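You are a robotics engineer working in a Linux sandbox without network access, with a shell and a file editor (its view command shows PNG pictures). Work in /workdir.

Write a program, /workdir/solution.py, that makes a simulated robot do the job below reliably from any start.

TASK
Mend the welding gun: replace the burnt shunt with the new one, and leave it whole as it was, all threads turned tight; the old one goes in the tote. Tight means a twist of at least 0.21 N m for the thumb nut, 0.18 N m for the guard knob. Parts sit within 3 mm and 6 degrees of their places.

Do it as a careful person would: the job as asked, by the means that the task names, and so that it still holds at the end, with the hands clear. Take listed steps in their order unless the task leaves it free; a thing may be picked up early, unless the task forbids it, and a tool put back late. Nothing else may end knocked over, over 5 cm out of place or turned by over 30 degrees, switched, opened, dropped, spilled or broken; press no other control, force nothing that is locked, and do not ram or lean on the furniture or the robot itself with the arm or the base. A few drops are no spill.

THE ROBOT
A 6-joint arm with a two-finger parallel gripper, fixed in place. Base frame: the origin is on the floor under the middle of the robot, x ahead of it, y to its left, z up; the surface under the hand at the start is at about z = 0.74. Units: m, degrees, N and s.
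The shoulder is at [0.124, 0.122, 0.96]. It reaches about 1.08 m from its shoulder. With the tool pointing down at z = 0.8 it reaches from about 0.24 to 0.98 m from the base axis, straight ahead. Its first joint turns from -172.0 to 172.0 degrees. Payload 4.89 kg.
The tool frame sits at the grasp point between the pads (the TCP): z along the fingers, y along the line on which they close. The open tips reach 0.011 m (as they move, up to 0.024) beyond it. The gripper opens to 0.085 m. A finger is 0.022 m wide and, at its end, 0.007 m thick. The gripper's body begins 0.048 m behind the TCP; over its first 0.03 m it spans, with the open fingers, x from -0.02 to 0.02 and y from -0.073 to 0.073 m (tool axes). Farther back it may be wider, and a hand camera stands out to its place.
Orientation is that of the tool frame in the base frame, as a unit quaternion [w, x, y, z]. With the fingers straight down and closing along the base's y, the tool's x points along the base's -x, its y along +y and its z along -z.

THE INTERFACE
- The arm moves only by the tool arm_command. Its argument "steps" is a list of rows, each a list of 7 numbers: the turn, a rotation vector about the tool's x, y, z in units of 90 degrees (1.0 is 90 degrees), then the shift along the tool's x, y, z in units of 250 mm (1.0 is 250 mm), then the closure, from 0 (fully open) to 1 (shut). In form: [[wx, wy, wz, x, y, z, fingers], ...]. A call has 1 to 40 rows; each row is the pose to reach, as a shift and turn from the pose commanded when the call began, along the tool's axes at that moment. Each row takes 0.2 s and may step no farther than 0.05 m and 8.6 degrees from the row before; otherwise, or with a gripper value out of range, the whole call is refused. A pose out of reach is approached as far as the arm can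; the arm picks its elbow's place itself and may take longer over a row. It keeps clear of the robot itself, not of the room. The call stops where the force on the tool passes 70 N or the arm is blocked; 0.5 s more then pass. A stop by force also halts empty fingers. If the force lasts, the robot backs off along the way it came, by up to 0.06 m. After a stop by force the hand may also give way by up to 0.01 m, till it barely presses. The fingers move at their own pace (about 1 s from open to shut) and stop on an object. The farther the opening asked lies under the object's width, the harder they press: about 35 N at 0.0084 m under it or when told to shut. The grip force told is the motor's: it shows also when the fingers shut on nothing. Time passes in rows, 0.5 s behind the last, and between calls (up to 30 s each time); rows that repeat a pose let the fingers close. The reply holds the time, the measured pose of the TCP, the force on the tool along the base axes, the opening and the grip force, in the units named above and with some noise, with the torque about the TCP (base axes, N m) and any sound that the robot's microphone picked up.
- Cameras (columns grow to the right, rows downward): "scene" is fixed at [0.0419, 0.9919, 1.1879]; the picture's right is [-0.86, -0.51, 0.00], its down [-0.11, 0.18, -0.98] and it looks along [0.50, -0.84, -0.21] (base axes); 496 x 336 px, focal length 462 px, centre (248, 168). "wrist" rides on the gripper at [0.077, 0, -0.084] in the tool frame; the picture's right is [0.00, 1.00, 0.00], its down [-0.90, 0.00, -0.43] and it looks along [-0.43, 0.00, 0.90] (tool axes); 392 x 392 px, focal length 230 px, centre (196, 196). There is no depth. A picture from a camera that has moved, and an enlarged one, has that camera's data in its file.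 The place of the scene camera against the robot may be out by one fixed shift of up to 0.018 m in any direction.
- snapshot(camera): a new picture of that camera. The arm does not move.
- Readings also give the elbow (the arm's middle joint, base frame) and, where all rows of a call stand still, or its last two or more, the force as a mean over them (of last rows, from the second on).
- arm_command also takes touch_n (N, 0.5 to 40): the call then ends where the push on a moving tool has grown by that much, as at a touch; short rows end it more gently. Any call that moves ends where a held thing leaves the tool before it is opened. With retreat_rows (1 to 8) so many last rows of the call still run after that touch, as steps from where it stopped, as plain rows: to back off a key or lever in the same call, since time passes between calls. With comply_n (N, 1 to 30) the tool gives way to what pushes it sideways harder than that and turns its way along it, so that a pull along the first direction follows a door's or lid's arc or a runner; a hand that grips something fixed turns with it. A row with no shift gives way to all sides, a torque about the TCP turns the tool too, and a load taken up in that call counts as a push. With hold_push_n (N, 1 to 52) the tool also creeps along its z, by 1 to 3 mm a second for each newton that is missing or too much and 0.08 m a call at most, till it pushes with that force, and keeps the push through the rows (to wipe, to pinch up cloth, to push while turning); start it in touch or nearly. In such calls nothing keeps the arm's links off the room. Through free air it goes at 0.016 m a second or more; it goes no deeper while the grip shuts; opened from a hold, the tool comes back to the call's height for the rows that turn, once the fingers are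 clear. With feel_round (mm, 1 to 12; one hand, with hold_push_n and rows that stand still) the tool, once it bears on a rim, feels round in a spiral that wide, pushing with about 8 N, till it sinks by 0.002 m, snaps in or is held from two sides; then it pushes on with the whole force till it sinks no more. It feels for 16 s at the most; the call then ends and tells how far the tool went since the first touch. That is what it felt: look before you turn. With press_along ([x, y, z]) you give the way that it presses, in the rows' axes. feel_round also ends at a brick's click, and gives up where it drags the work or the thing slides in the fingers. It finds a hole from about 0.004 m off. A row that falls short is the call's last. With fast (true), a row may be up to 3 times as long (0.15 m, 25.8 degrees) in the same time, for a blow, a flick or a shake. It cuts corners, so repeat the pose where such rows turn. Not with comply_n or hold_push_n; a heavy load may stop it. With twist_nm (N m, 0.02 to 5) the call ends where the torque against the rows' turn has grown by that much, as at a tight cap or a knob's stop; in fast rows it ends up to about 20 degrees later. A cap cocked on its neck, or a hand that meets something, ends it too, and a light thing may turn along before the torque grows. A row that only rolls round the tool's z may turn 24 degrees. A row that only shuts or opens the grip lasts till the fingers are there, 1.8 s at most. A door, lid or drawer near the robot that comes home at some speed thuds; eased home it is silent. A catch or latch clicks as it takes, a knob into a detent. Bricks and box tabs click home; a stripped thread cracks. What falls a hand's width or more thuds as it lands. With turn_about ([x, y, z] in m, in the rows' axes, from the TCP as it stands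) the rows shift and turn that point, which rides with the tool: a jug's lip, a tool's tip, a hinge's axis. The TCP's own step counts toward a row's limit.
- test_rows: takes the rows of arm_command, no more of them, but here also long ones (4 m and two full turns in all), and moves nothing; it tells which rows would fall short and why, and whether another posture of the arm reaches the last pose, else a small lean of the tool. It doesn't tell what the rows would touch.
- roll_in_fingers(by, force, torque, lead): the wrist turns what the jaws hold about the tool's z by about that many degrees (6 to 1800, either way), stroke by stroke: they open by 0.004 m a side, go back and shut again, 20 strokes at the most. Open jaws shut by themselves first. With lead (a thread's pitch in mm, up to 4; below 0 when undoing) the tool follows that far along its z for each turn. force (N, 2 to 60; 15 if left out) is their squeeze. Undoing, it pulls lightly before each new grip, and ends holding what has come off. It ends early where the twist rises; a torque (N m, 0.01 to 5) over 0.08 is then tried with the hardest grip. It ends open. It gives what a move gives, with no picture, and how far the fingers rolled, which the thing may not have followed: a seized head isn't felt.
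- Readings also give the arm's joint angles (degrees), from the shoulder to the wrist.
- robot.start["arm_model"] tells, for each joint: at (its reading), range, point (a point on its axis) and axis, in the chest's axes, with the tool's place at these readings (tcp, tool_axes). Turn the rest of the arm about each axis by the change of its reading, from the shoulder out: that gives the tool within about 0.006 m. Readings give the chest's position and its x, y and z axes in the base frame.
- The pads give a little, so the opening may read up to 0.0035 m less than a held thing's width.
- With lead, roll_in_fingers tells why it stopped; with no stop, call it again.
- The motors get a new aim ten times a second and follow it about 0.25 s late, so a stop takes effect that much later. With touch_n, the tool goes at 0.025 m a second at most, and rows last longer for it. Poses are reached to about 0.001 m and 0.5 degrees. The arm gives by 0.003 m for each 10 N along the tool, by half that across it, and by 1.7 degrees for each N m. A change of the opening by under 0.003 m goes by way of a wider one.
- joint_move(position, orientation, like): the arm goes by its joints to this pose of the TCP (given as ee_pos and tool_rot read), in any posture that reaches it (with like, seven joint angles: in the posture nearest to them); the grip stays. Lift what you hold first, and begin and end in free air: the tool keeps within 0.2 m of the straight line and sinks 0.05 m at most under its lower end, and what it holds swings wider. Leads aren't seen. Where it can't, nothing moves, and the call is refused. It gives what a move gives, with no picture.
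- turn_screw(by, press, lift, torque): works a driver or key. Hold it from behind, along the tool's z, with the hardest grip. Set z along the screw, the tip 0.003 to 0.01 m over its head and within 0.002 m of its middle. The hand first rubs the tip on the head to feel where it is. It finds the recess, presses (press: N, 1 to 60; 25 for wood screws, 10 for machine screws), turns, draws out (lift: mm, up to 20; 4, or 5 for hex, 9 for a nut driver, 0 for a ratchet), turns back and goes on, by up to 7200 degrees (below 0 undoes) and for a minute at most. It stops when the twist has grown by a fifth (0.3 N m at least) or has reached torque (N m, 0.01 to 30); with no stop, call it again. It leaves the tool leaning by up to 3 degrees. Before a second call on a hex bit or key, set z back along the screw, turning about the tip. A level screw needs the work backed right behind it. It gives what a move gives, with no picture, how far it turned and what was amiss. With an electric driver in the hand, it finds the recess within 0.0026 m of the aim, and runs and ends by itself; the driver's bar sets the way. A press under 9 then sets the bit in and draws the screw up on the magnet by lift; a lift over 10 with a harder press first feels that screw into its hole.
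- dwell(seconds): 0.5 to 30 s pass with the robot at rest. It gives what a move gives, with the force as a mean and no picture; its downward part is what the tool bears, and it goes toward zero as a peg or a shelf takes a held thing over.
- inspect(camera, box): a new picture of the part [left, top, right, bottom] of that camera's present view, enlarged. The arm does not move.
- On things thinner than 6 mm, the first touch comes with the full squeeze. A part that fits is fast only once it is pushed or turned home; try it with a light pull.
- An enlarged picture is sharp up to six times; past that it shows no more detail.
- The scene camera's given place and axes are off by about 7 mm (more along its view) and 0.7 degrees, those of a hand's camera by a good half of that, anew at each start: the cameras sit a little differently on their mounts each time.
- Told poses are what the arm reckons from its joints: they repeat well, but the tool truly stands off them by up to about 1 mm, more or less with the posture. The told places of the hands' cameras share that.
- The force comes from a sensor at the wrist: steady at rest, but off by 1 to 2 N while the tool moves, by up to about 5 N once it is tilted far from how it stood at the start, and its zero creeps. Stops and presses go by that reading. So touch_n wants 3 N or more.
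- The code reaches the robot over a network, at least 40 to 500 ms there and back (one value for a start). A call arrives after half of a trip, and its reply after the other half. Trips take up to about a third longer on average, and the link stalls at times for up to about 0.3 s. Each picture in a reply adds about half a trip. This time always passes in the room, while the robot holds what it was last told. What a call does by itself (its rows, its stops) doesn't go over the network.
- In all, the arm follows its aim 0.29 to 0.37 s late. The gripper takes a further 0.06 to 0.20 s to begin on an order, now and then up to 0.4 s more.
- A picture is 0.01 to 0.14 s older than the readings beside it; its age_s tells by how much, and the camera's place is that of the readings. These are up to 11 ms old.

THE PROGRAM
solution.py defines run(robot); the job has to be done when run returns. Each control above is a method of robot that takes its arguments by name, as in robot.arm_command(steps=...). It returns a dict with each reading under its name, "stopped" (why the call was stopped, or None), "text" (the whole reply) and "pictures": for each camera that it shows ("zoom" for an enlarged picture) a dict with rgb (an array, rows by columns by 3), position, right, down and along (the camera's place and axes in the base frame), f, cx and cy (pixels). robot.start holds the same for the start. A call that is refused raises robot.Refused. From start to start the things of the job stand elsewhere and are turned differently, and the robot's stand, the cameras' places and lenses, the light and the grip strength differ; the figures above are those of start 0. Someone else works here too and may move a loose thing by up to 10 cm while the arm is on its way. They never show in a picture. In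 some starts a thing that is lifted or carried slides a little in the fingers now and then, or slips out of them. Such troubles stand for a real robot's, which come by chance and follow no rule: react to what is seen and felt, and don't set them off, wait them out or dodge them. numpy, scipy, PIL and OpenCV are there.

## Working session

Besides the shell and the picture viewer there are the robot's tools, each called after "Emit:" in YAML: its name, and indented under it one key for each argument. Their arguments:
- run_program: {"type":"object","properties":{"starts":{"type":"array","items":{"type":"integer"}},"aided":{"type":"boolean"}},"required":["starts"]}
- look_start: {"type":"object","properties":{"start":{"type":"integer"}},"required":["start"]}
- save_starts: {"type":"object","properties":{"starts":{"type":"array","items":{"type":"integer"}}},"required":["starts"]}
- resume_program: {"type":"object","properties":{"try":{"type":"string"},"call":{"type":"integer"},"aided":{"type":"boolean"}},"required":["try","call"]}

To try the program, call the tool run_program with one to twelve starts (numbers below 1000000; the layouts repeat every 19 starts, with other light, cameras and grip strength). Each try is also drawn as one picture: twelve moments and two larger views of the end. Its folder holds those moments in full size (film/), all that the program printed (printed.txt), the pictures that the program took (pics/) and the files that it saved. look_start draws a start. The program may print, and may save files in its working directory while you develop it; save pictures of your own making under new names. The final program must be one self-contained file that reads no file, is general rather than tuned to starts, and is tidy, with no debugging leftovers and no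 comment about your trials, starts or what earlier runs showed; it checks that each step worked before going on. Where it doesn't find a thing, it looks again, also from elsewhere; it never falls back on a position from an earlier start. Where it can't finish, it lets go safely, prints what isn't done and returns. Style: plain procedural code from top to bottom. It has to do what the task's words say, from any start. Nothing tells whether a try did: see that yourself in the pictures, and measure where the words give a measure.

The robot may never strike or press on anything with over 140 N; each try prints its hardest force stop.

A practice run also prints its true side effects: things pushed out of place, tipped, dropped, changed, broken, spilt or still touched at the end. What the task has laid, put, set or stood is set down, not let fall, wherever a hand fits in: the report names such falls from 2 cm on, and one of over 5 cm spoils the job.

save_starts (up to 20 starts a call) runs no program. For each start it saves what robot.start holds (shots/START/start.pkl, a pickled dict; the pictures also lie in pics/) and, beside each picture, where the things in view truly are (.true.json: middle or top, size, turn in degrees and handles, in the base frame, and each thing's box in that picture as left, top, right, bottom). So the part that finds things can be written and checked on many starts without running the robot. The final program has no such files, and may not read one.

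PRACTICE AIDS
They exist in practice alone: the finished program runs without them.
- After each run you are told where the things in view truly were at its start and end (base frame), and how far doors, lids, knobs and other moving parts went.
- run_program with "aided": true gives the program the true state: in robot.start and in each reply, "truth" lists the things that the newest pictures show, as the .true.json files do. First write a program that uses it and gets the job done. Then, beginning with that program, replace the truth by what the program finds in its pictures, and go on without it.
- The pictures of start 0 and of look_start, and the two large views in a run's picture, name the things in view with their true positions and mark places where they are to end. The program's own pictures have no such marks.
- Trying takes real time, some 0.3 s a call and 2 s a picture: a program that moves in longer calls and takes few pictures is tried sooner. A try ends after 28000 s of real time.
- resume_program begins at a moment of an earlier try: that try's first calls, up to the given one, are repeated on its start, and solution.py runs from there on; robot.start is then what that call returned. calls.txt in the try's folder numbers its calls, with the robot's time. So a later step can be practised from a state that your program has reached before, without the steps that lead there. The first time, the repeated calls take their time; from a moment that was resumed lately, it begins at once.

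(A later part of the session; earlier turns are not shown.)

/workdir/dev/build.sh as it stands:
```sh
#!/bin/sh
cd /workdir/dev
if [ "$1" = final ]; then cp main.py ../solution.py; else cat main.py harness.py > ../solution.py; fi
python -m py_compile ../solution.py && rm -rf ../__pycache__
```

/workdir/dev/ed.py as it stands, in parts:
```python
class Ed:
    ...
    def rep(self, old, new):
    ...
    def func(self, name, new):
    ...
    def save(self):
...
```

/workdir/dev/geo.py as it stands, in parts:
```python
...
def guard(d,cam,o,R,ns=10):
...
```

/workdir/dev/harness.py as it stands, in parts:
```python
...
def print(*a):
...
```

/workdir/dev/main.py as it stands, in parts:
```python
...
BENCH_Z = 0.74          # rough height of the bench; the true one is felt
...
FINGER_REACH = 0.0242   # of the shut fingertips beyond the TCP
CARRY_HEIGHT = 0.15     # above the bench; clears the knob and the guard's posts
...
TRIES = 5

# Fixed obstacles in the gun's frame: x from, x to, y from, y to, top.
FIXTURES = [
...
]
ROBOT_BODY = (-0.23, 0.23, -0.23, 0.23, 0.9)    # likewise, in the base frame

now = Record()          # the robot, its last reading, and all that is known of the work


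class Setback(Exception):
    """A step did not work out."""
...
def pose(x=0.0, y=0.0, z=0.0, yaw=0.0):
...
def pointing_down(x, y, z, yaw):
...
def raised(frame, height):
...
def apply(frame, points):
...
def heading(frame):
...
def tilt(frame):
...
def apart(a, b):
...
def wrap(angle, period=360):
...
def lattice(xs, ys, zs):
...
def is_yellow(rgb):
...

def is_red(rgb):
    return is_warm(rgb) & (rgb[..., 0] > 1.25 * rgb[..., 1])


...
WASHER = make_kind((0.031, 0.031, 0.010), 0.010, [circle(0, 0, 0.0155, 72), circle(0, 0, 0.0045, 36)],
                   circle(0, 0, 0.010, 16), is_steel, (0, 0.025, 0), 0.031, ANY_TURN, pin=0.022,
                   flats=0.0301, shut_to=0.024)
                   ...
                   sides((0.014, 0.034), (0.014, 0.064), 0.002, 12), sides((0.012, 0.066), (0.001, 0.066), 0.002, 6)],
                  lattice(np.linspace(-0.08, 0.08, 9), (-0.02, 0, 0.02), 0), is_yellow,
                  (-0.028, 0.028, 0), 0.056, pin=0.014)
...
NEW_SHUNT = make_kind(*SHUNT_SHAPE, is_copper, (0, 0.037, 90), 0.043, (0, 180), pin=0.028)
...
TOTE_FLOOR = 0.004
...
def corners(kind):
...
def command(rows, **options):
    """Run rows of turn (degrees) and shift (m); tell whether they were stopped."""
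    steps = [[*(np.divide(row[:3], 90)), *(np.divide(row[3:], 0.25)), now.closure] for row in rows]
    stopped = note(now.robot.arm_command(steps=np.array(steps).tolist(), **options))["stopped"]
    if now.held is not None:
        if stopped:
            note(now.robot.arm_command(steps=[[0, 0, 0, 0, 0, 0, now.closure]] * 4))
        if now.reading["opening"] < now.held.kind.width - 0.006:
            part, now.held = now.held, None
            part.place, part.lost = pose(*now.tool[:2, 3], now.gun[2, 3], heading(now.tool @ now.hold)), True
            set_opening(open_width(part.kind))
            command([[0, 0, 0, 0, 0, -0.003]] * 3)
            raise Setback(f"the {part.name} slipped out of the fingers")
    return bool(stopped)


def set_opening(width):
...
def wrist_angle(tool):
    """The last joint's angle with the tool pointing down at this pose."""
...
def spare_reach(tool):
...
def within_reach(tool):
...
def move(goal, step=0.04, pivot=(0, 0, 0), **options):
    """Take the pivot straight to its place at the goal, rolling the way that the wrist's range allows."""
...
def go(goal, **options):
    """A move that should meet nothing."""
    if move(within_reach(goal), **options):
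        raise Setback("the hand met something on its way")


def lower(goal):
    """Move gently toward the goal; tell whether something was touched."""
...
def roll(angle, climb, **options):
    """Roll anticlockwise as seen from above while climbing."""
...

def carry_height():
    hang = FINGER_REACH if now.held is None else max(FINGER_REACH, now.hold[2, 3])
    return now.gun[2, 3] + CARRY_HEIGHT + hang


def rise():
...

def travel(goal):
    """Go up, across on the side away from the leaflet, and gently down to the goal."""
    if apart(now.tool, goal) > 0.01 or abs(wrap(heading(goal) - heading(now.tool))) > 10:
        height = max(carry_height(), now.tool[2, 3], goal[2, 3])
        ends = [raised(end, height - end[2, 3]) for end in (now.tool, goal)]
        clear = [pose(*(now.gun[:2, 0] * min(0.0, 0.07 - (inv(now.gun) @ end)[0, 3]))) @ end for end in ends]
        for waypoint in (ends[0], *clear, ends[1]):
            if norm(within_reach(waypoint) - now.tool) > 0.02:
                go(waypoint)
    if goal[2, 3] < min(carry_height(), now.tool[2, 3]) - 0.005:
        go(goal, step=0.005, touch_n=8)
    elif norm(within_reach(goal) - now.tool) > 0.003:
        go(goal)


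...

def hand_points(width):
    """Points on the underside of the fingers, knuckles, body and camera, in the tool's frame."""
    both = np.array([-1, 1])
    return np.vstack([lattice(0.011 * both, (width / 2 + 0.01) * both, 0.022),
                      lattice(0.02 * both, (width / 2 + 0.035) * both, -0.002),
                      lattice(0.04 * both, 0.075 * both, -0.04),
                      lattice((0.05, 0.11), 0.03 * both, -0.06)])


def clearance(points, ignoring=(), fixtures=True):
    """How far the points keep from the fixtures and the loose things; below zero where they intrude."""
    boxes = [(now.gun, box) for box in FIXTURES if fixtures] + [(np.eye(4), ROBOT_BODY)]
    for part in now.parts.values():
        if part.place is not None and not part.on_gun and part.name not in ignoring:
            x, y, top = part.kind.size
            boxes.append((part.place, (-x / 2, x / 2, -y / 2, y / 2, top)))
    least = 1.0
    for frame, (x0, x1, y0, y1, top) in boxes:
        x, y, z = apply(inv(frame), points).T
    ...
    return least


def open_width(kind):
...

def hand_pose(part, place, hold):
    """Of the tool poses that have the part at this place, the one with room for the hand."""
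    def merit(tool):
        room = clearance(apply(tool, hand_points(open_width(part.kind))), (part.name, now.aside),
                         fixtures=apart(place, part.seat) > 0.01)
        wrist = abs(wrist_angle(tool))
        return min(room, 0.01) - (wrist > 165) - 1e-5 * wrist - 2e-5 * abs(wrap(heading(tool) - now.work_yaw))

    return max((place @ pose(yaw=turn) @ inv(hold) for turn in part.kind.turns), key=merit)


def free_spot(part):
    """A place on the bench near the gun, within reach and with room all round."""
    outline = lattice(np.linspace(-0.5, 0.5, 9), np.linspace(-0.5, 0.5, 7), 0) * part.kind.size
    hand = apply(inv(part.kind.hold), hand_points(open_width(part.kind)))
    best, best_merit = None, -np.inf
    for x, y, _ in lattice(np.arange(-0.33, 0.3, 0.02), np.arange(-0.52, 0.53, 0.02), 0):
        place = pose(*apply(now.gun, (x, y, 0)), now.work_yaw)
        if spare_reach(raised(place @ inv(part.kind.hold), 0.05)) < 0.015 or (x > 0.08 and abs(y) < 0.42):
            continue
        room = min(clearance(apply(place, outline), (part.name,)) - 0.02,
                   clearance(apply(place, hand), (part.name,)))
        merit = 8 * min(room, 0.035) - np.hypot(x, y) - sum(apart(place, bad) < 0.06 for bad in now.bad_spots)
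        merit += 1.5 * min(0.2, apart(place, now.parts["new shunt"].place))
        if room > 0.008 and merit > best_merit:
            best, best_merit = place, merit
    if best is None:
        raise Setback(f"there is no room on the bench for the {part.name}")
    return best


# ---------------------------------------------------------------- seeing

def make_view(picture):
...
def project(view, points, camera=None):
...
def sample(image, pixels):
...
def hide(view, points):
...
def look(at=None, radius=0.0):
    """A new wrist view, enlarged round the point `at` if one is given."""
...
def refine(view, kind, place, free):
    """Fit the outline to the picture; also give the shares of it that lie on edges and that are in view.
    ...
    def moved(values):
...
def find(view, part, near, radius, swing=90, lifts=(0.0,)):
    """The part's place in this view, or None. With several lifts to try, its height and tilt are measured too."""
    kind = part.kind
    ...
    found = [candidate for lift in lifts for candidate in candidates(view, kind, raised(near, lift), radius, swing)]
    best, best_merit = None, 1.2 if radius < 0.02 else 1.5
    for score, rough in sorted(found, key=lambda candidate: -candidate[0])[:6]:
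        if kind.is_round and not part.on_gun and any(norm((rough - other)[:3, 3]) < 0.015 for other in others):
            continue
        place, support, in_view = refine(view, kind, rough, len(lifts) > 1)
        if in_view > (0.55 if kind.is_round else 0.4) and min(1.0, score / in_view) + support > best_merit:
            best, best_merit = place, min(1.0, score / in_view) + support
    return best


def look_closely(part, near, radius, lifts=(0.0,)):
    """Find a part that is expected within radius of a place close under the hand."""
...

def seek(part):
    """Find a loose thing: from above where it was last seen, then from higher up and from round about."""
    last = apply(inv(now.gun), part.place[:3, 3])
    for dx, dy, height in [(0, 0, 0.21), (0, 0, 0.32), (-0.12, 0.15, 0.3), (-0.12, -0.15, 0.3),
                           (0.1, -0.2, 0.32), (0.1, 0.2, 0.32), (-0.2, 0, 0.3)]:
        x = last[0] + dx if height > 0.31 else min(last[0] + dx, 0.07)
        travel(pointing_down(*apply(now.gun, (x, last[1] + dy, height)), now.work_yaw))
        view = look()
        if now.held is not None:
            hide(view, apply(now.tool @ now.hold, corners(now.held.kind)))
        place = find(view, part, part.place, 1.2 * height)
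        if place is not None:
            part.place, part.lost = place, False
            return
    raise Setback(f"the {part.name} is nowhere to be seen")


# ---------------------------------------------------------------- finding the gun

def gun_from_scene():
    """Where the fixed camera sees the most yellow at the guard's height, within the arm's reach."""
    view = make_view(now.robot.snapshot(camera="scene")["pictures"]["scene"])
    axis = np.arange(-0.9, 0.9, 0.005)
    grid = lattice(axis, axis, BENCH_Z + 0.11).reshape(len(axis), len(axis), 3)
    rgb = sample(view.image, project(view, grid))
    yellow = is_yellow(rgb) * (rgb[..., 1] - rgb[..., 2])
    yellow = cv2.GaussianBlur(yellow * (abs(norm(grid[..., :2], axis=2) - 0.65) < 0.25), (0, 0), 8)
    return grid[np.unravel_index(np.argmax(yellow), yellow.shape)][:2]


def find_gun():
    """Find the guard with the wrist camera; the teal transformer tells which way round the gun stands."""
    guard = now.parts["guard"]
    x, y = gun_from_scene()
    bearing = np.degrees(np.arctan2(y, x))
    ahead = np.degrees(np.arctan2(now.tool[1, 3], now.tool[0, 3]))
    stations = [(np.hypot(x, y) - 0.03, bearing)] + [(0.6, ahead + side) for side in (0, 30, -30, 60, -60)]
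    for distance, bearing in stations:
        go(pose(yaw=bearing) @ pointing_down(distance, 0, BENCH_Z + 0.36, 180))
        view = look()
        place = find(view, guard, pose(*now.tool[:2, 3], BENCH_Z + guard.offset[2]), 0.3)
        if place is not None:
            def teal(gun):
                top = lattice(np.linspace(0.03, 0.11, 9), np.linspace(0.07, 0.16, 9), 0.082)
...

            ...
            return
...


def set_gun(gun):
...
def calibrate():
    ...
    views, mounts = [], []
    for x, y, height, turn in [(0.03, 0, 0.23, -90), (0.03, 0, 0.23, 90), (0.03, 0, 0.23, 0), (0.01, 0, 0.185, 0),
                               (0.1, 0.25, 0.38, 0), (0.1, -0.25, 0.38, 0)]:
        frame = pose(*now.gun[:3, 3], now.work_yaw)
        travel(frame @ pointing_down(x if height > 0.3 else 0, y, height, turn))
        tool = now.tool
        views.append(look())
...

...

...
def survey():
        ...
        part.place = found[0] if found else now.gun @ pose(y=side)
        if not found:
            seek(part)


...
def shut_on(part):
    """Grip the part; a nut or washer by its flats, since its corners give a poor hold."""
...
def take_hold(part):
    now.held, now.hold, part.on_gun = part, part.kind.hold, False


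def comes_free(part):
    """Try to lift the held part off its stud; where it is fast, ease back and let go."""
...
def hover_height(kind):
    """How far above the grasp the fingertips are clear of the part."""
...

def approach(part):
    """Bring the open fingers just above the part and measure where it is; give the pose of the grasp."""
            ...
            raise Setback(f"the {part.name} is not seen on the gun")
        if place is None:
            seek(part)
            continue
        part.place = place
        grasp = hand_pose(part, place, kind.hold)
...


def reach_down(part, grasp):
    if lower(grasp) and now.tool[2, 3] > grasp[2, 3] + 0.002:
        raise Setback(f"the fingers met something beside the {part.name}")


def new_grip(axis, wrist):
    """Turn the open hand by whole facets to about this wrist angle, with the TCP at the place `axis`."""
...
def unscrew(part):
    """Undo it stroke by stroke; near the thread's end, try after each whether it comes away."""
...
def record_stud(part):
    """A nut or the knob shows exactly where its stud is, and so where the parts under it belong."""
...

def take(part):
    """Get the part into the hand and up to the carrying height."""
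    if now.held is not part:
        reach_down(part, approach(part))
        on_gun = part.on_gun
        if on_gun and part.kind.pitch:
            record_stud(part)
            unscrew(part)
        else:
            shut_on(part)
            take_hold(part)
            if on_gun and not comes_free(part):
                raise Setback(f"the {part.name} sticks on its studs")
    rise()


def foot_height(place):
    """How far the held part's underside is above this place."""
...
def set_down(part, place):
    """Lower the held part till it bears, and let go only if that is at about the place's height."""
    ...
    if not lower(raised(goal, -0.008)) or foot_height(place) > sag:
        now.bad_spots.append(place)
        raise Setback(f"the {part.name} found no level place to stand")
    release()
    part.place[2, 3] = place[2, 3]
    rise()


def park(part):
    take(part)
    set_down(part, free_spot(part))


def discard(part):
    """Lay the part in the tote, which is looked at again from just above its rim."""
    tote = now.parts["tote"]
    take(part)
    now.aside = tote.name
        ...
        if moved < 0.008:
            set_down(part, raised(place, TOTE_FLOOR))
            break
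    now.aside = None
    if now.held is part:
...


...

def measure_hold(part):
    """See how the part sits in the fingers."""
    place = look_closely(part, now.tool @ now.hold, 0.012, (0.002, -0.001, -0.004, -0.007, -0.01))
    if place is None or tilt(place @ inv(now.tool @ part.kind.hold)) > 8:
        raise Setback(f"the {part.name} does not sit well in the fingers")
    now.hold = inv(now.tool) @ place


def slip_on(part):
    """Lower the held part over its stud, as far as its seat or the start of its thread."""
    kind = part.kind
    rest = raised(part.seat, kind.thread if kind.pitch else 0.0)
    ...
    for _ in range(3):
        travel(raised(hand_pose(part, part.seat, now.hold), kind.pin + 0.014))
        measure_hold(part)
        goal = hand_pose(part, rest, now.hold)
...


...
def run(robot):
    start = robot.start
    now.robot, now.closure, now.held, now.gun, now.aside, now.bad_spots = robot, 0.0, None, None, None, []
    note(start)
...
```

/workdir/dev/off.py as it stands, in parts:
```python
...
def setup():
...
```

View /tmp/m.png

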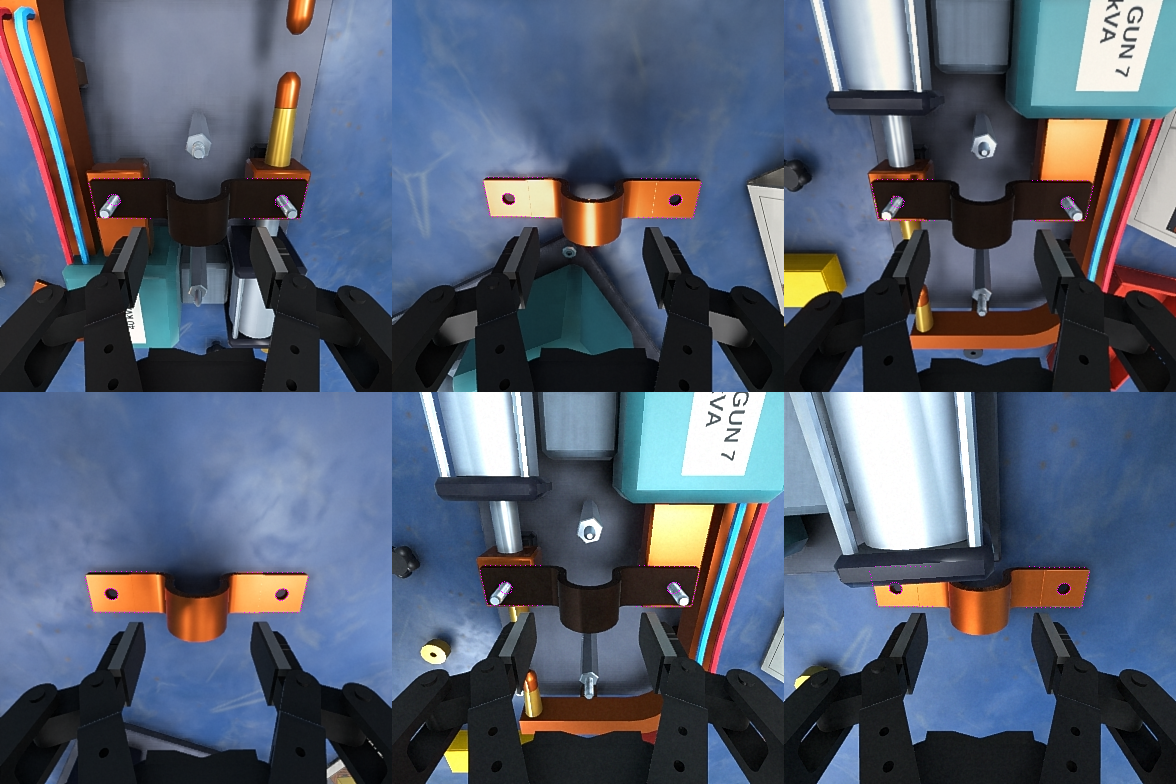

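```bash
cd /workdir/dev; cat ed.py | head -30; python - <<'E'
from ed import Ed
e=Ed()
s=open('main.py').read()
a=s.index("# Fixed obstacles in the gun's frame"); b=s.index("ROBOT_BODY = ")
e.rep(s[a:b], '''# Obstacles in the gun's frame: x from, x to, y from, y to, top.
FIXTURES = [
    (-0.112, 0.130, -0.198, 0.196, 0.010),      # base plate
    (0.020, 0.122, 0.060, 0.172, 0.082),        # transformer
    (-0.097, -0.033, 0.060, 0.175, 0.082),      # cylinder
    (-0.033, 0.020, 0.090, 0.145, 0.062),       # bridge between the two
    (-0.073, -0.057, -0.170, 0.060, 0.058),     # electrodes and piston rod
    (-0.078, 0.120, -0.195, -0.170, 0.070),     # curved arm with its hoses
    (0.060, 0.120, -0.170, -0.140, 0.070),
    (0.093, 0.120, -0.140, 0.060, 0.078),
    (-0.087, -0.043, -0.021, 0.021, 0.070),     # terminal blocks
    (0.043, 0.087, -0.021, 0.060, 0.070),
    (-0.082, 0.082, -0.016, 0.016, 0.076),      # shunt
    (-0.022, 0.022, -0.016, 0.016, 0.113),
    (-0.071, -0.059, -0.006, 0.006, 0.098),     # studs
    (0.059, 0.071, -0.006, 0.006, 0.098),
    (-0.008, 0.008, -0.060, -0.044, 0.135),     # the guard's posts
    (-0.008, 0.008, 0.044, 0.060, 0.135),
    (0.160, 0.600, -0.300, 0.300, 0.090),       # room left for the leaflet, which leans back
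    (0.200, 0.600, -0.300, 0.300, 0.270),
]
''')
e.rep('''# likewise, in the base frame
''','''# likewise, in the base frame
SHELF = (0.068, 0.105, 0.082)                   # the transformer's flat top, next to the rear stud
LANE = (-0.17, 0.0, 0.0)                        # the bench next to the front stud
''')
e.rep('''def is_red(rgb):''','''def is_yellow_or_glaring(rgb):
    return is_yellow(rgb) | (rgb[..., :2].min(-1) > 245)


def is_red(rgb):''')
e.rep("(-0.02, 0, 0.02), 0), is_yellow,","(-0.02, 0, 0.02), 0), is_yellow_or_glaring,")
e.rep('''        if now.reading["opening"] < now.held.kind.width - 0.006:''','''        if now.reading["opening"] < now.grip - 0.004:''')
e.func("carry_height", '''def carry_height(goal=None):
    """High enough for the guard's posts; a small part that stays on one side of them need only clear its stud."""
    part = now.held
    if part is None:
        return now.gun[2, 3] + CARRY_HEIGHT + FINGER_REACH
    if goal is not None and part.kind.is_round:
        sides = [(inv(now.gun) @ end)[0, 3] for end in (now.tool, goal)]
        if min(sides) > 0.06 or max(sides) < -0.06:
            return part.seat[2, 3] + part.kind.pin + 0.007 + now.hold[2, 3]
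    return now.gun[2, 3] + CARRY_HEIGHT + max(FINGER_REACH, now.hold[2, 3])
''')
e.func("travel", '''def travel(goal):
    """Go up, across on the side away from the leaflet, and gently down to the goal."""
    if apart(now.tool, goal) > 0.01 or abs(wrap(heading(goal) - heading(now.tool))) > 10:
        height = max(carry_height(goal), now.tool[2, 3], goal[2, 3])
        ends = [raised(end, height - end[2, 3]) for end in (now.tool, goal)]
        clear = [pose(*(now.gun[:2, 0] * min(0.0, 0.07 - (inv(now.gun) @ end)[0, 3]))) @ end for end in ends]
        for waypoint in (ends[0], *clear, ends[1]):
            if norm(within_reach(waypoint) - now.tool) > (0.004 if waypoint is ends[0] else 0.02):
                go(waypoint)
    if goal[2, 3] < min(carry_height(), now.tool[2, 3]) - 0.005:
        go(goal, step=0.005, touch_n=8)
    elif norm(within_reach(goal) - now.tool) > 0.003:
        go(goal)
''')
e.func("hand_points", '''def hand_points(width):
    """Points on the underside of the fingers, knuckles, body and camera, in the tool's frame."""
    finger = width / 2 + np.array([0.0, 0.01])
    return np.vstack([lattice((-0.011, 0, 0.011), [*finger, *-finger], 0.022),
                      lattice(np.linspace(-0.02, 0.02, 5), np.linspace(-1, 1, 12) * (width / 2 + 0.035), -0.002),
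                      lattice(np.linspace(-0.04, 0.04, 8), np.linspace(-0.075, 0.075, 14), -0.04),
                      lattice(np.linspace(0.05, 0.11, 6), np.linspace(-0.03, 0.03, 6), -0.06)])
''')
e.func("clearance", '''def clearance(points, ignoring=(), fixtures=FIXTURES):
    """How far the points keep from the fixtures and the loose things; below zero where they intrude."""
    groups = [(now.gun, fixtures), (np.eye(4), [ROBOT_BODY])]
    for part in now.parts.values():
        if part.place is not None and not part.on_gun and part.name not in ignoring:
            x, y, top = part.kind.size
            groups.append((part.place, [(-x / 2, x / 2, -y / 2, y / 2, top)]))
    least = 1.0
    for frame, boxes in groups:
        x, y, z = apply(inv(frame), points).T
        for x0, x1, y0, y1, top in boxes:
            least = min(least, np.max([x0 - x, x - x1, y0 - y, y - y1, z - top], axis=0).min())
    return least
''')
e.func("hand_pose", '''def hand_pose(part, place, hold):
    """Of the tool poses that have the part at this place, the one with room for the hand."""
    level = place[2, 3] - now.gun[2, 3]
    fixtures = [box for box in FIXTURES if box[4] > level + 0.004 and apart(place, part.seat) > 0.01]

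    def merit(tool):
        room = clearance(apply(tool, hand_points(open_width(part.kind))), (part.name, now.aside), fixtures)
        blocked = sum(apart(tool, old) < 0.02 and abs(wrap(heading(tool) - heading(old))) < 25 for old in now.blocked)
        wrist = abs(wrist_angle(tool))
        return (min(room, 0.01) - 0.02 * blocked - (wrist > 165) - 1e-5 * wrist
                - 2e-5 * abs(wrap(heading(tool) - now.work_yaw)))

    return max((place @ pose(yaw=turn) @ inv(hold) for turn in part.kind.turns), key=merit)
''')
e.func("free_spot", '''def free_spot(part):
    """A place on the bench near the gun, within reach and with room all round; the lane is kept for washers."""
    outline = lattice(np.linspace(-0.5, 0.5, 9), np.linspace(-0.5, 0.5, 7), 0) * part.kind.size
    hand = apply(inv(part.kind.hold), hand_points(open_width(part.kind)))
    best, best_merit = None, -np.inf
    for x, y, _ in lattice(np.arange(-0.33, 0.3, 0.02), np.arange(-0.52, 0.53, 0.02), 0):
        place = pose(*apply(now.gun, (x, y, 0)), now.work_yaw)
        off_lane = np.hypot(x - LANE[0], y - LANE[1])
        merit = 1.5 * min(0.2, apart(place, now.parts["new shunt"].place)) - np.hypot(x, y)
        merit = -4 * off_lane if part.kind is WASHER else merit - (off_lane < 0.1 + part.kind.size[1] / 2)
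        merit -= sum(apart(place, tool) < 0.06 for tool in now.blocked)
        if (merit + 0.32 < best_merit or (x > 0.08 and abs(y) < 0.42)
                or spare_reach(raised(place @ inv(part.kind.hold), 0.05)) < 0.015):
            continue
        room = min(clearance(apply(place, outline), (part.name,)) - 0.012,
                   clearance(apply(place, hand), (part.name,)))
        if room > 0.008 and merit + 8 * min(room, 0.04) > best_merit:
            best, best_merit = place, merit + 8 * min(room, 0.04)
    if best is None:
        raise Setback(f"there is no room on the bench for the {part.name}")
    return best
''')
e.rep('''        raise Setback("the hand met something on its way")''','''        now.blocked.append(now.tool)
        raise Setback("the hand met something on its way")''')
e.rep('''    best, best_merit = None, 1.2 if radius < 0.02 else 1.5
    for score, rough in sorted(found, key=lambda candidate: -candidate[0])[:6]:
        if kind.is_round and not part.on_gun and any(norm((rough - other)[:3, 3]) < 0.015 for other in others):
            continue
        place, support, in_view = refine(view, kind, rough, len(lifts) > 1)
        if in_view > (0.55 if kind.is_round else 0.4) and min(1.0, score / in_view) + support > best_merit:
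            best, best_merit = place, min(1.0, score / in_view) + support
    return best
''','''    best, best_merit = None, np.interp(radius, (0.012, 0.2), (1.2, 1.5))
    for score, guess in sorted(found, key=lambda candidate: -candidate[0])[:6]:
        if kind.is_round and not part.on_gun and any(norm((guess - other)[:3, 3]) < 0.015 for other in others):
            continue
        place, support, in_view = refine(view, kind, guess, len(lifts) > 1)
        if in_view > (0.55 if kind.is_round else 0.4) and min(1.0, score / in_view) + support > best_merit:
            best, best_merit = place, min(1.0, score / in_view) + support
    return best
''')
e.func("seek", '''def seek(part):
    """Look for a thing on the bench: from above where it was last seen, then from higher up and round about."""
    last = apply(inv(now.gun), part.place[:3, 3])
    near = pose(*part.place[:2, 3], now.gun[2, 3], heading(part.place))
    for dx, dy, height in [(0, 0, 0.21), (0, 0, 0.32), (-0.12, 0.15, 0.3), (-0.12, -0.15, 0.3),
                           (0.1, -0.2, 0.32), (0.1, 0.2, 0.32), (-0.2, 0, 0.3)]:
        x = last[0] + dx if height > 0.31 else min(last[0] + dx, 0.07)
        travel(pointing_down(*apply(now.gun, (x, last[1] + dy, height)), now.work_yaw))
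        view = look()
        if now.held is not None:
            hide(view, apply(now.tool @ now.hold, corners(now.held.kind)))
        place = find(view, part, near, 1.2 * height)
        if place is not None:
            part.place = place
            return True
    return False


def overview():
    """Two views from high above the gun and the bench in front of it."""
    views = []
    for y in (-0.1, 0.1):
        travel(pointing_down(*apply(now.gun, (-0.1, y, 0.35)), now.work_yaw))
        views.append(look())
    return views


def changes(before, after):
    """The points, likeliest first, where something small has come or gone between two overviews."""
    xs, ys, zs = np.arange(-0.35, 0.2, 0.002), np.arange(-0.35, 0.35, 0.002), np.arange(0.005, 0.1, 0.005)
    grid = apply(now.gun, lattice(xs, ys, zs)).reshape(len(ys), len(xs), len(zs), 3)
    score = np.zeros(grid.shape[:3], np.float32)
    for old, new in zip(before, after):
        for k in range(len(zs)):
            was, present = (sample(view.image, project(view, grid[:, :, k])) for view in (old, new))
            seen = np.prod([sample(view.seen, project(view, grid[:, :, k])) for view in (old, new)], axis=0) > 0.99
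            present *= np.median(was[seen] / (present[seen] + 1))
            low, high = cv2.erode(was, np.ones((3, 3))), cv2.dilate(was, np.ones((3, 3)))
            difference = np.maximum(present - high, low - present).max(-1)
            score[:, :, k] += np.sqrt(cv2.GaussianBlur(np.clip(difference / 25 - 0.2, 0, 1) * seen, (0, 0), 4))
    points = []
    while score.max() > 0.5 and len(points) < 3:
        points.append(grid[np.unravel_index(np.argmax(score), score.shape)])
        score[norm(grid[..., :2] - points[-1][:2], axis=-1) < 0.03] = 0.0
    return points


def lies_flat(part, point):
    """Look straight down on a point; where the small part lies flat there, note its place."""
    near = pose(*point, now.work_yaw) @ pose(z=-part.kind.top / 2)
    travel(pointing_down(*apply(near, (-0.05, 0, 0))[:2], now.gun[2, 3] + 0.2, now.work_yaw))
    place = look_closely(part, near, 0.025, (-0.012, -0.006, 0.0, 0.006, 0.012))
    if place is None or tilt(place) > 10:
        return False
    levels = now.gun[2, 3] + np.array([0.0] + [box[4] for box in FIXTURES])
    level = levels[np.argmin(abs(levels - place[2, 3]))]
    part.place = pose(*place[:2, 3], level if abs(level - place[2, 3]) < 0.004 else place[2, 3], now.work_yaw)
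    return True
''')
e.rep('''    x, y = gun_from_scene()
    bearing = np.degrees(np.arctan2(y, x))
    ahead = np.degrees(np.arctan2(now.tool[1, 3], now.tool[0, 3]))
    stations = [(np.hypot(x, y) - 0.03, bearing)] + [(0.6, ahead + side) for side in (0, 30, -30, 60, -60)]
''','''    x, y = gun_from_scene()
    ahead = np.degrees(np.arctan2(*now.robot.start["ee_pos"][1::-1]))
    stations = [(np.hypot(x, y) - 0.03, np.degrees(np.arctan2(y, x)))]
    stations += [(0.6, ahead + side) for side in (0, 30, -30, 60, -60)]
''')
e.rep('''BENCH_Z + guard.offset[2]), 0.3)
        if place is not None:
''','''BENCH_Z + guard.offset[2]), 0.3, lifts=(-0.004, 0.004))
        if place is not None:
            place = pose(*place[:2, 3], BENCH_Z + guard.offset[2], heading(place))

''')
e.rep('''    for x, y, height, turn in [(0.03, 0, 0.23, -90), (0.03, 0, 0.23, 90), (0.03, 0, 0.23, 0), (0.01, 0, 0.185, 0),
                               (0.1, 0.25, 0.38, 0), (0.1, -0.25, 0.38, 0)]:
        frame = pose(*now.gun[:3, 3], now.work_yaw)
        travel(frame @ pointing_down(x if height > 0.3 else 0, y, height, turn))
''','''    for station in [(0, 0, 0.23, -90), (0, 0, 0.23, 90), (0, 0, 0.23, 0), (0, 0, 0.185, 0),
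                    (0.1, 0.25, 0.38, 0), (0.1, -0.25, 0.38, 0)]:
        travel(pose(*now.gun[:3, 3], now.work_yaw) @ pointing_down(*station))
''')
e.rep('''        if not found:
            seek(part)
''','''        if not found and not seek(part):
            raise Setback(f"the {part.name} is nowhere to be seen")
''')
e.rep('''    now.held, now.hold, part.on_gun = part, part.kind.hold, False
''','''    now.held, now.hold, now.grip, part.on_gun = part, part.kind.hold, now.reading["opening"], False
''')
e.func("approach", '''def lay_flat(part, point):
    """Fetch a small part that stands on edge or leans at this point, and push it over on the open bench."""
    kind = part.kind
    spot = free_spot(part)
    grasp = hand_pose(part, pose(*point[:2], max(now.gun[2, 3], point[2] - 0.025), now.work_yaw), kind.hold)
    set_opening(open_width(kind))
    travel(raised(grasp, 0.05))
    lower(grasp)
    now.blocked.append(now.tool)        # should this fail, the hand will come another way round
    if now.tool[2, 3] - FINGER_REACH > point[2] + 0.002:
        raise Setback(f"the fingers met something beside the {part.name}")
    move(raised(now.tool, 0.002))
    set_opening(0.0)
    if not 0.7 * kind.top < now.reading["opening"] < kind.width + 0.004:
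        set_opening(open_width(kind))
        raise Setback(f"the fingers did not get hold of the {part.name}")
    take_hold(part)
    go(raised(now.tool, 0.03), step=0.002, touch_n=10)
    set_down(part, spot)
    if now.grip > 0.7 * kind.width:     # it was held across its rim, so its faces look along the fingers' edges
        roll(90 if now.reading["joint angles"][6] > 0 else -90, 0.0)
    pushing = raised(now.tool, now.gun[2, 3] + 0.017 + FINGER_REACH - now.tool[2, 3])
    move(pushing)
    move(pushing @ pose(y=0.035), step=0.005, touch_n=8)
    rise()


def recover(part):
    """Find a part that has been dropped or moved."""
    points = []
    if part.kind.is_round:
        points = changes(now.before, overview())
        if any(lies_flat(part, point) for point in points + [now.picked_from]):
            return
    if seek(part):
        return
    points = [point for point in points if norm(point[:2] - part.seat[:2, 3]) > 0.015]
    if points:
        lay_flat(part, max(points, key=lambda point: norm(point - now.picked_from) > 0.012))
    if not (points and seek(part)):
        raise Setback(f"the {part.name} is nowhere to be seen")


def approach(part):
    """Bring the open fingers just above the part and measure where it is; give the pose of the grasp."""
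    kind = part.kind
    for _ in range(TRIES):
        just_found = part.lost
        if part.lost:
            recover(part)
            part.lost = False
        hover = raised(hand_pose(part, part.place, kind.hold), hover_height(kind))
        if abs(now.reading["opening"] - open_width(kind)) > 0.003:
            rise()
            set_opening(open_width(kind))
        travel(hover)
        place = look_closely(part, part.place, 0.012 if kind.is_round or part.on_gun else 0.1)
        if place is None and part.on_gun:
            raise Setback(f"the {part.name} is not seen on the gun")
        if place is None and not just_found:
            part.lost = True
            continue
        part.place = part.place if place is None else place
        grasp = hand_pose(part, part.place, kind.hold)
        if apart(grasp, hover) < 0.015 and abs(wrap(heading(grasp) - heading(hover))) < 20:
            go(raised(grasp, hover_height(kind)))
            return grasp
    raise Setback(f"the {part.name} does not stay in one place")
''')
e.rep('''        raise Setback(f"the fingers met something beside the {part.name}")


def new_grip''','''        now.blocked.append(now.tool)
        raise Setback(f"the fingers met something beside the {part.name}")


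def new_grip''')
e.func("take", '''def take(part):
    """Get the part into the hand and clear of its stud."""
    if now.held is part:
        return
    if part.kind.is_round and not part.lost:
        now.before, now.picked_from = overview(), apply(part.place, (0, 0, part.kind.top / 2))
    reach_down(part, approach(part))
    on_gun = part.on_gun
    if on_gun and part.kind.pitch:
        record_stud(part)
        unscrew(part)
    else:
        shut_on(part)
        take_hold(part)
        if on_gun and not comes_free(part):
            raise Setback(f"the {part.name} sticks on its studs")
''')
e.rep('''        now.bad_spots.append(place)
''','''        now.blocked.append(now.tool)
''')
e.rep('''    part.place[2, 3] = place[2, 3]
    rise()
''','''    part.place[2, 3] = place[2, 3]
''')
e.func("park", '''def park(part):
    """Lay the part aside; the rear washer has its shortest way to the transformer's top."""
    spot = pose(*apply(now.gun, SHELF), now.work_yaw)
    if part.name != "rear washer" or any(apart(spot, tool) < 0.03 for tool in now.blocked):
        spot = free_spot(part)
    take(part)
    set_down(part, spot)
    rise()
''')
e.rep('''        if place is None:
            seek(tote)
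            continue
''','''        if place is None:
            seek(tote)
            continue
''')
e.rep('''            set_down(part, raised(place, TOTE_FLOOR))
''','''            set_down(part, raised(place, TOTE_FLOOR))
            rise()
''')
e.func("measure_hold", '''def measure_hold(part):
    """See how the part sits in the fingers; where it has not slid, only its sideways place is in doubt."""
    usual = now.tool @ part.kind.hold
    place = look_closely(part, now.tool @ now.hold, 0.012, (0.002, -0.001, -0.004, -0.007, -0.01))
    if place is None or tilt(place @ inv(usual)) > 8:
        raise Setback(f"the {part.name} does not sit well in the fingers")
    if part.kind.is_round and tilt(place @ inv(usual)) < 3.5 and abs(place[2, 3] - usual[2, 3]) < 0.002:
        level = look_closely(part, usual, 0.012)
        place = place if level is None else level
    now.hold = inv(now.tool) @ place
''')
e.rep("kind.pin + 0.014))\n        measure_hold","kind.pin + margin + 0.005 + 0.04 * kind.size[0]))\n        measure_hold")
e.rep("now.aside, now.bad_spots = robot","now.aside, now.blocked = robot")
e.save()
for f in ('resume.py','off.py'):
    t=open(f).read().replace('bad_spots','blocked'); open(f,'w').write(t)
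E
grep -n "bad_spots" main.py; python -c "import main"
```

```text
class Ed:
    def __init__(self, path='main.py'):
        self.path = path; self.s = open(path).read()
    def rep(self, old, new):
        assert self.s.count(old) == 1, (self.s.count(old), old)
        self.s = self.s.replace(old, new)
    def func(self, name, new):
        import re
        m = re.search(r'^def ' + name + r'\(.*?(?=^\S|\Z)', self.s, re.S | re.M) if False else None
        i = self.s.index('\ndef ' + name + '(') + 1
        j = self.s.find('\n\n\n', i)
        j = len(self.s) if j < 0 else j + 1
        self.s = self.s[:i] + new.lstrip('\n') + (self.s[j:] if new.strip() else self.s[j + 2:])
    def save(self):
        open(self.path, 'w').write(self.s)
```

```bash
cd /workdir/dev; python - <<'E'
from ed import Ed
e=Ed()
e.rep("kind.pin + margin + 0.005 + 0.04 * kind.size[0]","kind.pin + 0.008 + 0.04 * kind.size[0]")
e.save()
E
cat > parktest.py <<'E'
from off import *
import json,time
for s in range(19):
    setup()
    st=pickle.load(open(f'/workdir/shots/{s}/start.pkl','rb'))
    now.shoulder=np.add(st["chest position"], st["arm_model"]["point"][0])
    T={}
    for c in ('scene','wrist'):
        j=json.load(open(f'/workdir/shots/{s}/pics/000_{c}.true.json'))
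        for t in (j if isinstance(j,list) else j['things']): T[t['name']]=t
    g=T.get('shunt guard')
    set_gun(pose(*g['centre'][:2],0.74,g['yaw']+90))
    P=now.parts
    P['new shunt'].place=pose(*T['new shunt']['centre'][:2],0.74,T['new shunt']['yaw']+90); P['new shunt'].on_gun=False
    t=T.get('tote'); P['tote'].place=pose(*t.get('centre',t.get('top'))[:2],0.74,t['yaw']) if t else now.gun@pose(0.1,-0.35,0,90); P['tote'].on_gun=False
    out=[]; t0=time.time()
    for n in ["knob", "guard", "front nut", "rear nut", "front washer"]:
        P[n].place=free_spot(P[n]); P[n].on_gun=False; out.append(np.round((inv(now.gun)@P[n].place)[:2,3],2).tolist())
    h=hand_pose(P['new shunt'],P['new shunt'].place,NEW_SHUNT.hold)
    print(s,out,round(time.time()-t0,1),'shunt room',round(clearance(apply(h,hand_points(0.06)),('new shunt',),FIXTURES[1:]),3))
E
python parktest.py
```

```text
0 [[-0.19, -0.12], [-0.09, 0.32], [-0.19, 0.12], [-0.19, -0.24], [-0.17, 0.0]] 1.5 shunt room -0.013
1 [[-0.19, -0.12], [-0.27, 0.14], [-0.19, -0.24], [-0.27, -0.18], [-0.17, 0.0]] 1.6 shunt room 0.036
2 [[-0.19, -0.12], [-0.25, 0.16], [-0.19, -0.24], [-0.05, -0.32], [-0.17, 0.0]] 1.4 shunt room 0.056
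3 [[-0.19, -0.12], [-0.27, 0.14], [-0.19, -0.24], [-0.27, -0.06], [-0.17, 0.0]] 1.3 shunt room 0.015
4 [[-0.19, -0.12], [-0.13, -0.32], [-0.23, 0.1], [0.07, 0.34], [-0.17, 0.0]] 1.6 shunt room -0.002
5 [[-0.19, -0.2], [-0.01, 0.32], [-0.09, -0.32], [-0.21, 0.3], [-0.15, -0.02]] 1.5 shunt room -0.004
6 [[-0.19, -0.12], [-0.07, -0.32], [-0.19, 0.12], [-0.19, 0.24], [-0.17, 0.0]] 1.4 shunt room 0.015
7 [[-0.19, -0.12], [-0.27, 0.14], [-0.29, -0.06], [-0.19, -0.24], [-0.17, 0.0]] 1.5 shunt room 0.073
8 [[-0.19, 0.12], [-0.07, -0.32], [-0.17, -0.12], [-0.29, 0.06], [-0.17, 0.0]] 1.7 shunt room -0.023
9 [[-0.19, -0.12], [-0.27, 0.14], [-0.05, 0.3], [-0.19, -0.24], [-0.17, 0.0]] 1.4 shunt room -0.013
10 [[-0.19, -0.12], [-0.27, 0.14], [-0.19, -0.24], [-0.29, -0.12], [-0.17, 0.0]] 1.5 shunt room 0.063
11 [[-0.19, -0.12], [-0.13, -0.32], [-0.29, 0.0], [-0.01, 0.3], [-0.17, 0.0]] 2.0 shunt room 0.042
12 [[-0.19, -0.12], [-0.27, 0.14], [-0.19, -0.24], [-0.29, -0.16], [-0.17, 0.0]] 1.4 shunt room 0.002
13 [[-0.19, -0.12], [-0.19, -0.32], [-0.23, 0.1], [-0.29, -0.06], [-0.17, 0.0]] 1.7 shunt room 0.021
14 [[-0.19, -0.12], [-0.27, 0.14], [-0.19, -0.24], [-0.07, -0.32], [-0.17, 0.0]] 1.5 shunt room 0.045
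15 [[-0.03, 0.3], [0.13, 0.42], [-0.11, 0.3], [-0.07, -0.3], [0.03, 0.26]] 1.4 shunt room -0.051
16 [[-0.19, -0.12], [-0.27, -0.26], [-0.29, -0.02], [0.03, 0.3], [-0.17, 0.0]] 1.7 shunt room 0.003
17 [[-0.19, -0.12], [-0.05, -0.32], [-0.19, 0.12], [0.03, 0.3], [-0.17, 0.0]] 1.5 shunt room 0.088
18 [[-0.19, -0.12], [-0.27, 0.14], [-0.29, -0.06], [-0.19, -0.24], [-0.17, 0.0]] 1.3 shunt room 0.093
```

```bash
cd /workdir/dev; ./build.sh
```

```text
(no output)
```

Emit:
run_program:
  starts: [0,15,7,5]
  aided: true

```text
start 0: the program ran to its end; ended at 1501 s after 607 calls; force stops 0; side effects: none; picture: runs/030_start0/film.png
truly, at the start (base frame, m): new shunt middle [0.738, 0.238, 0.761], turned 24.0 degrees; pressure washer middle [0.545, 0.0, 0.821], turned -90.0 degrees; shunt guard middle [0.61, 0.0, 0.844], turned -90.0 degrees; guard knob middle [0.61, -0.052, 0.872], turned -90.0 degrees; burnt shunt middle [0.61, 0.0, 0.831], turned -90.0 degrees; tote top [0.665, -0.395, 0.744], turned -85.0 degrees
truly, at the end (base frame, m): new shunt middle [0.611, 0.0, 0.831], turned -91.0 degrees; shunt guard middle [0.61, 0.0, 0.844], turned -90.0 degrees; guard knob middle [0.61, -0.052, 0.872], turned -100.0 degrees; burnt shunt middle [0.665, -0.396, 0.765], turned 5.0 degrees; tote top [0.665, -0.395, 0.744], turned -85.0 degrees
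Trying again: the new shunt slipped out of the fingers.

start 15: the program ran to its end; ended at 1407 s after 612 calls; force stops 0; side effects: none; picture: runs/030_start15/film.png
truly, at the start (base frame, m): new shunt middle [0.599, 0.297, 0.761], turned 105.0 degrees; shunt guard middle [0.559, 0.559, 0.844], turned 135.0 degrees; guard knob middle [0.522, 0.595, 0.872], turned 135.0 degrees; burnt shunt middle [0.559, 0.559, 0.831], turned 135.0 degrees; tote top [0.296, 0.749, 0.744], turned 137.0 degrees; leaflet middle [0.274, 0.338, 0.873], turned 134.0 degrees
truly, at the end (base frame, m): new shunt middle [0.558, 0.56, 0.831], turned -45.0 degrees; shunt guard middle [0.559, 0.558, 0.844], turned 136.0 degrees; guard knob middle [0.522, 0.595, 0.872], turned 100.0 degrees; burnt shunt middle [0.302, 0.741, 0.765], turned -133.0 degrees; tote top [0.296, 0.749, 0.744], turned 137.0 degrees; tote middle [0.296, 0.749, 0.757], turned 137.0 degrees
Trying again: the front washer slipped out of the fingers.

start 7: the program ran to its end; ended at 1324 s after 612 calls; force stops 0; side effects: none; picture: runs/030_start7/film.png
truly, at the start (base frame, m): new shunt middle [0.301, 0.771, 0.761], turned 26.0 degrees; pressure washer middle [0.491, 0.492, 0.821], turned -45.0 degrees; pressure washer middle [0.583, 0.584, 0.821], turned -45.0 degrees; shunt guard middle [0.537, 0.538, 0.844], turned -45.0 degrees; guard knob middle [0.574, 0.501, 0.872], turned -45.0 degrees; burnt shunt middle [0.537, 0.538, 0.831], turned -45.0 degrees
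truly, at the end (base frame, m): new shunt middle [0.301, 0.771, 0.761], turned 26.0 degrees; pressure washer middle [0.417, 0.417, 0.745], turned -63.0 degrees; pressure washer middle [0.51, 0.66, 0.833], turned -63.0 degrees; shunt guard middle [0.247, 0.446, 0.756], turned -45.0 degrees; thumb nut middle [0.374, 0.29, 0.749], turned -63.0 degrees; thumb nut middle [0.573, 0.234, 0.749], turned -62.0 degrees; guard knob middle [0.488, 0.32, 0.751], turned -43.0 degrees; burnt shunt middle [0.714, 0.318, 0.761], turned -45.0 degrees; tote top [0.93, 0.418, 0.744], turned -31.0 degrees; leaflet middle [0.763, 0.779, 0.873], turned -54.0 degrees
Trying again: the tote does not stay in one place.
Trying again: the tote does not stay in one place.
Trying again: the tote does not stay in one place.
Trying again: the tote does not stay in one place.
Stopped: the tote does not stay in one place. Not done: lay the burnt shunt in the tote; fit the new shunt; fit the rear washer; fit the front washer; fit the rear nut; fit the front nut; fit the guard; fit the knob.

start 5: the program ran to its end; ended at 1560 s after 600 calls; force stops 0; side effects: none; picture: runs/030_start5/film.png
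truly, at the start (base frame, m): new shunt middle [0.175, 0.524, 0.761], turned -166.0 degrees; shunt guard middle [0.361, 0.573, 0.844], turned -45.0 degrees; guard knob middle [0.397, 0.536, 0.872], turned -45.0 degrees; tote top [0.675, 0.415, 0.744], turned -18.0 degrees
truly, at the end (base frame, m): shunt guard middle [0.361, 0.573, 0.844], turned -45.0 degrees; guard knob middle [0.397, 0.536, 0.872], turned -93.0 degrees; burnt shunt middle [0.676, 0.411, 0.765], turned -108.0 degrees; tote top [0.675, 0.415, 0.744], turned -18.0 degrees; leaflet middle [0.65, 0.771, 0.873], turned -47.0 degrees
Trying again: the guard slipped out of the fingers.
```

```bash
cd /workdir; c() { sed 's/; the commanded pose.*//; s/free=False //; s/ Tz[-0-9.]*//' | cut -c1-190; }; for s in 0 15 5; do echo == $s; grep -B7 -A24 "slipped" runs/030_start$s/log.txt | c | awk 'NR<=8 || /@|Done|Trying/'; done; echo == 7; grep -A22 "Done: take off the rear washer" runs/030_start7/log.txt | c | awk '/@|Done|Trying/'; grep "tote" runs/030_start7/log.txt | c | head -8
```

```text
== 0
   #280 t663 arm_3  p[0.7392, 0.2394, 0.8149] h-156.1 tl0.0 j7 -15.2 F[0.2, -0.68, 0.78] o0.0609 
   #281 t668 arm_22 {'touch_n': 4} p[0.7388, 0.2393, 0.7765] h-156.1 tl0.0 j7 -15.2 F[-0.2, -0.54, 0.72] o0.0609 
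   #282 t670 arm_1  p[0.7389, 0.2391, 0.7767] h-156.1 tl0.1 j7 -15.2 F[-0.6, -0.58, 1.18] o0.0441 
   #283 t672 arm_6  p[0.7384, 0.2388, 0.9273] h-156.1 tl0.3 j7 -15.2 F[-0.85, -0.83, 0.88] o0.0 stopped in row 6: the held thing left the tool
   #284 t674 arm_4  p[0.7384, 0.2388, 0.9274] h-156.1 tl0.3 j7 -15.2 F[-0.36, -0.37, 0.14] o0.0 
   #285 t676 arm_1  p[0.7384, 0.2388, 0.9273] h-156.1 tl0.3 j7 -15.2 F[-0.37, -0.45, 0.04] o0.0603 
   #286 t677 arm_3  p[0.7385, 0.2386, 0.9304] h-156.1 tl0.3 j7 -15.2 F[-0.09, -0.63, 0.16] o0.0603 
Trying again: the new shunt slipped out of the fingers.
   @27 new shunt OK r0.252 score0.96 sup0.81 vis1.00 merit1.77 next0.85 at[0.7484, 0.2437, 0.7399] h114.3 tl0.0 err([0.4, 0.7, -0.1], 0.3, 0)
   @28 new shunt OK r0.100 score0.94 sup0.81 vis1.00 merit1.75 next0.00 at[0.7479, 0.2433, 0.7399] h114.3 tl0.0 err([-0.1, 0.3, -0.1], 0.3, 0)
   @29 new shunt OK r0.012 free=True score0.78 sup0.99 vis0.93 merit1.84 next1.22 at[0.6107, 0.0015, 0.852] h-0.3 tl1.2 err([0.7, 0.5, -0.0], -0.3, 0)
== 15
   #360 t773 arm_3  p[0.7209, 0.3541, 0.7817] h-134.7 tl0.0 j7 -27.5 F[0.65, 0.53, -0.14] o0.048 
   #361 t776 arm_11 {'touch_n': 4} p[0.7205, 0.3543, 0.7653] h-134.7 tl0.0 j7 -27.5 F[0.31, -0.71, -0.38] o0.048 
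   #362 t778 arm_1  p[0.7215, 0.3543, 0.7655] h-135.2 tl0.1 j7 -27.0 F[0.15, -0.23, -0.3] o0.0296 
   #363 t780 arm_6  p[0.7212, 0.3544, 0.9142] h-135.2 tl0.3 j7 -26.9 F[-0.36, -0.32, 0.1] o0.0237 stopped in row 6: the held thing left the tool
   #364 t781 arm_4  p[0.7212, 0.3544, 0.9142] h-135.2 tl0.3 j7 -26.9 F[0.36, 0.4, -0.69] o0.0237 
   #365 t783 arm_1  p[0.7212, 0.3544, 0.9141] h-135.2 tl0.3 j7 -26.9 F[0.38, 0.36, -0.78] o0.0484 
   #366 t784 arm_3  p[0.7212, 0.3544, 0.9175] h-135.2 tl0.3 j7 -26.9 F[0.4, 0.53, -0.78] o0.0484 
Trying again: the front washer slipped out of the fingers.
   @46 front washer OK r0.025 free=True score0.89 sup0.94 vis1.00 merit1.82 next1.14 at[0.7396, 0.3136, 0.7396] h-134.9 tl0.9 err([0.6, 0.6, -0.4], -18.9, 180)
   @47 front washer OK r0.012 score0.97 sup1.00 vis1.00 merit1.97 next0.82 at[0.7395, 0.3137, 0.7399] h-134.9 tl0.0 err([0.5, 0.7, -0.1], -18.9, 180)
   @48 front washer OK r0.012 free=True score0.75 sup0.98 vis0.79 merit1.93 next0.00 at[0.6064, 0.6047, 0.8468] h-134.8 tl0.1 err([1.4, -0.3, -0.2], 55.2, 180)
== 5
   #91 t223 arm_12 {'touch_n': 15} p[0.3801, 0.5924, 0.8747] h-135.0 tl0.4 j7 5.1 F[-0.13, 0.21, -1.17] o0.056 
   #92 t225 arm_4  p[0.3802, 0.5924, 0.9183] h-135.0 tl0.4 j7 5.1 F[-0.27, 0.19, -1.09] o0.056 
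   #93 t228 arm_10  p[0.1475, 0.8116, 0.9185] h-135.1 tl0.2 j7 29.5 F[-0.48, 0.73, -0.9] o0.056 
   #94 t232 arm_25 {'touch_n': 8} p[0.1475, 0.8128, 0.8325] h-135.1 tl0.2 j7 29.5 F[-0.2, -0.1, -0.2] o0.0 stopped in row 20: the held thing left the tool
   #95 t234 arm_4  p[0.1476, 0.8124, 0.8316] h-135.1 tl0.3 j7 29.5 F[-0.04, 0.26, -0.28] o0.0 
   #96 t236 arm_1  p[0.1476, 0.8124, 0.8316] h-135.1 tl0.3 j7 29.5 F[-0.11, 0.35, -0.21] o0.0735 
   #97 t238 arm_3  p[0.1475, 0.8124, 0.8348] h-135.1 tl0.3 j7 29.5 F[-0.1, 0.34, -0.27] o0.0735 
Trying again: the guard slipped out of the fingers.
   @11 guard OK r0.252 score0.97 sup1.00 vis1.00 merit1.97 next1.06 at[0.1307, 0.7851, 0.7404] h-135.7 tl0.0 err([-0.3, 0.1, 0.4], 0.3, 0)
   @12 guard OK r0.100 score0.93 sup0.90 vis1.00 merit1.83 next1.07 at[0.131, 0.7854, 0.7404] h-135.6 tl0.0 err([-0.0, 0.4, 0.4], 0.4, 0)
Done: take off the guard.
   @15 front nut OK r0.012 score0.95 sup1.00 vis1.00 merit1.95 next0.00 at[0.3147, 0.5267, 0.8264] h-135.0 tl0.0 err([-0.3, -0.3, 0.4], -0.0, 0)
== 7
Done: take off the rear washer.
   @23 burnt shunt OK r0.012 score0.68 sup0.77 vis1.00 merit1.45 next0.00 at[0.5375, 0.538, 0.8099] h-135.0 tl0.0 err([0.5, 0.0, -0.1], -0.0, 0)
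   @24 tote NONE no candidates
   @25 tote NONE no candidates
   @26 tote OK r0.384 score0.47 sup0.85 vis0.48 merit1.82 next0.00 at[0.9298, 0.4167, 0.7399] h-31.3 tl0.0 err([-0.2, -1.3, -0.1], -0.3, None)
   @5 tote OK r0.550 score0.77 sup0.91 vis0.79 merit1.88 next1.56 at[0.9271, 0.4173, 0.7399] h-31.6 tl0.0 errNone
   @6 tote NONE r0.550 score0.49 sup0.62 vis1.00 merit1.11 next1.04 at[0.4631, 0.5708, 0.7399] h-43.4 tl0.0 errNone
Done: find the gun, the tote and the new shunt.
   @24 tote NONE no candidates
   @25 tote NONE no candidates
   @26 tote OK r0.384 score0.47 sup0.85 vis0.48 merit1.82 next0.00 at[0.9298, 0.4167, 0.7399] h-31.3 tl0.0 err([-0.2, -1.3, -0.1], -0.3, None)
   @27 tote NONE no candidates
   @28 tote NONE no candidates
```

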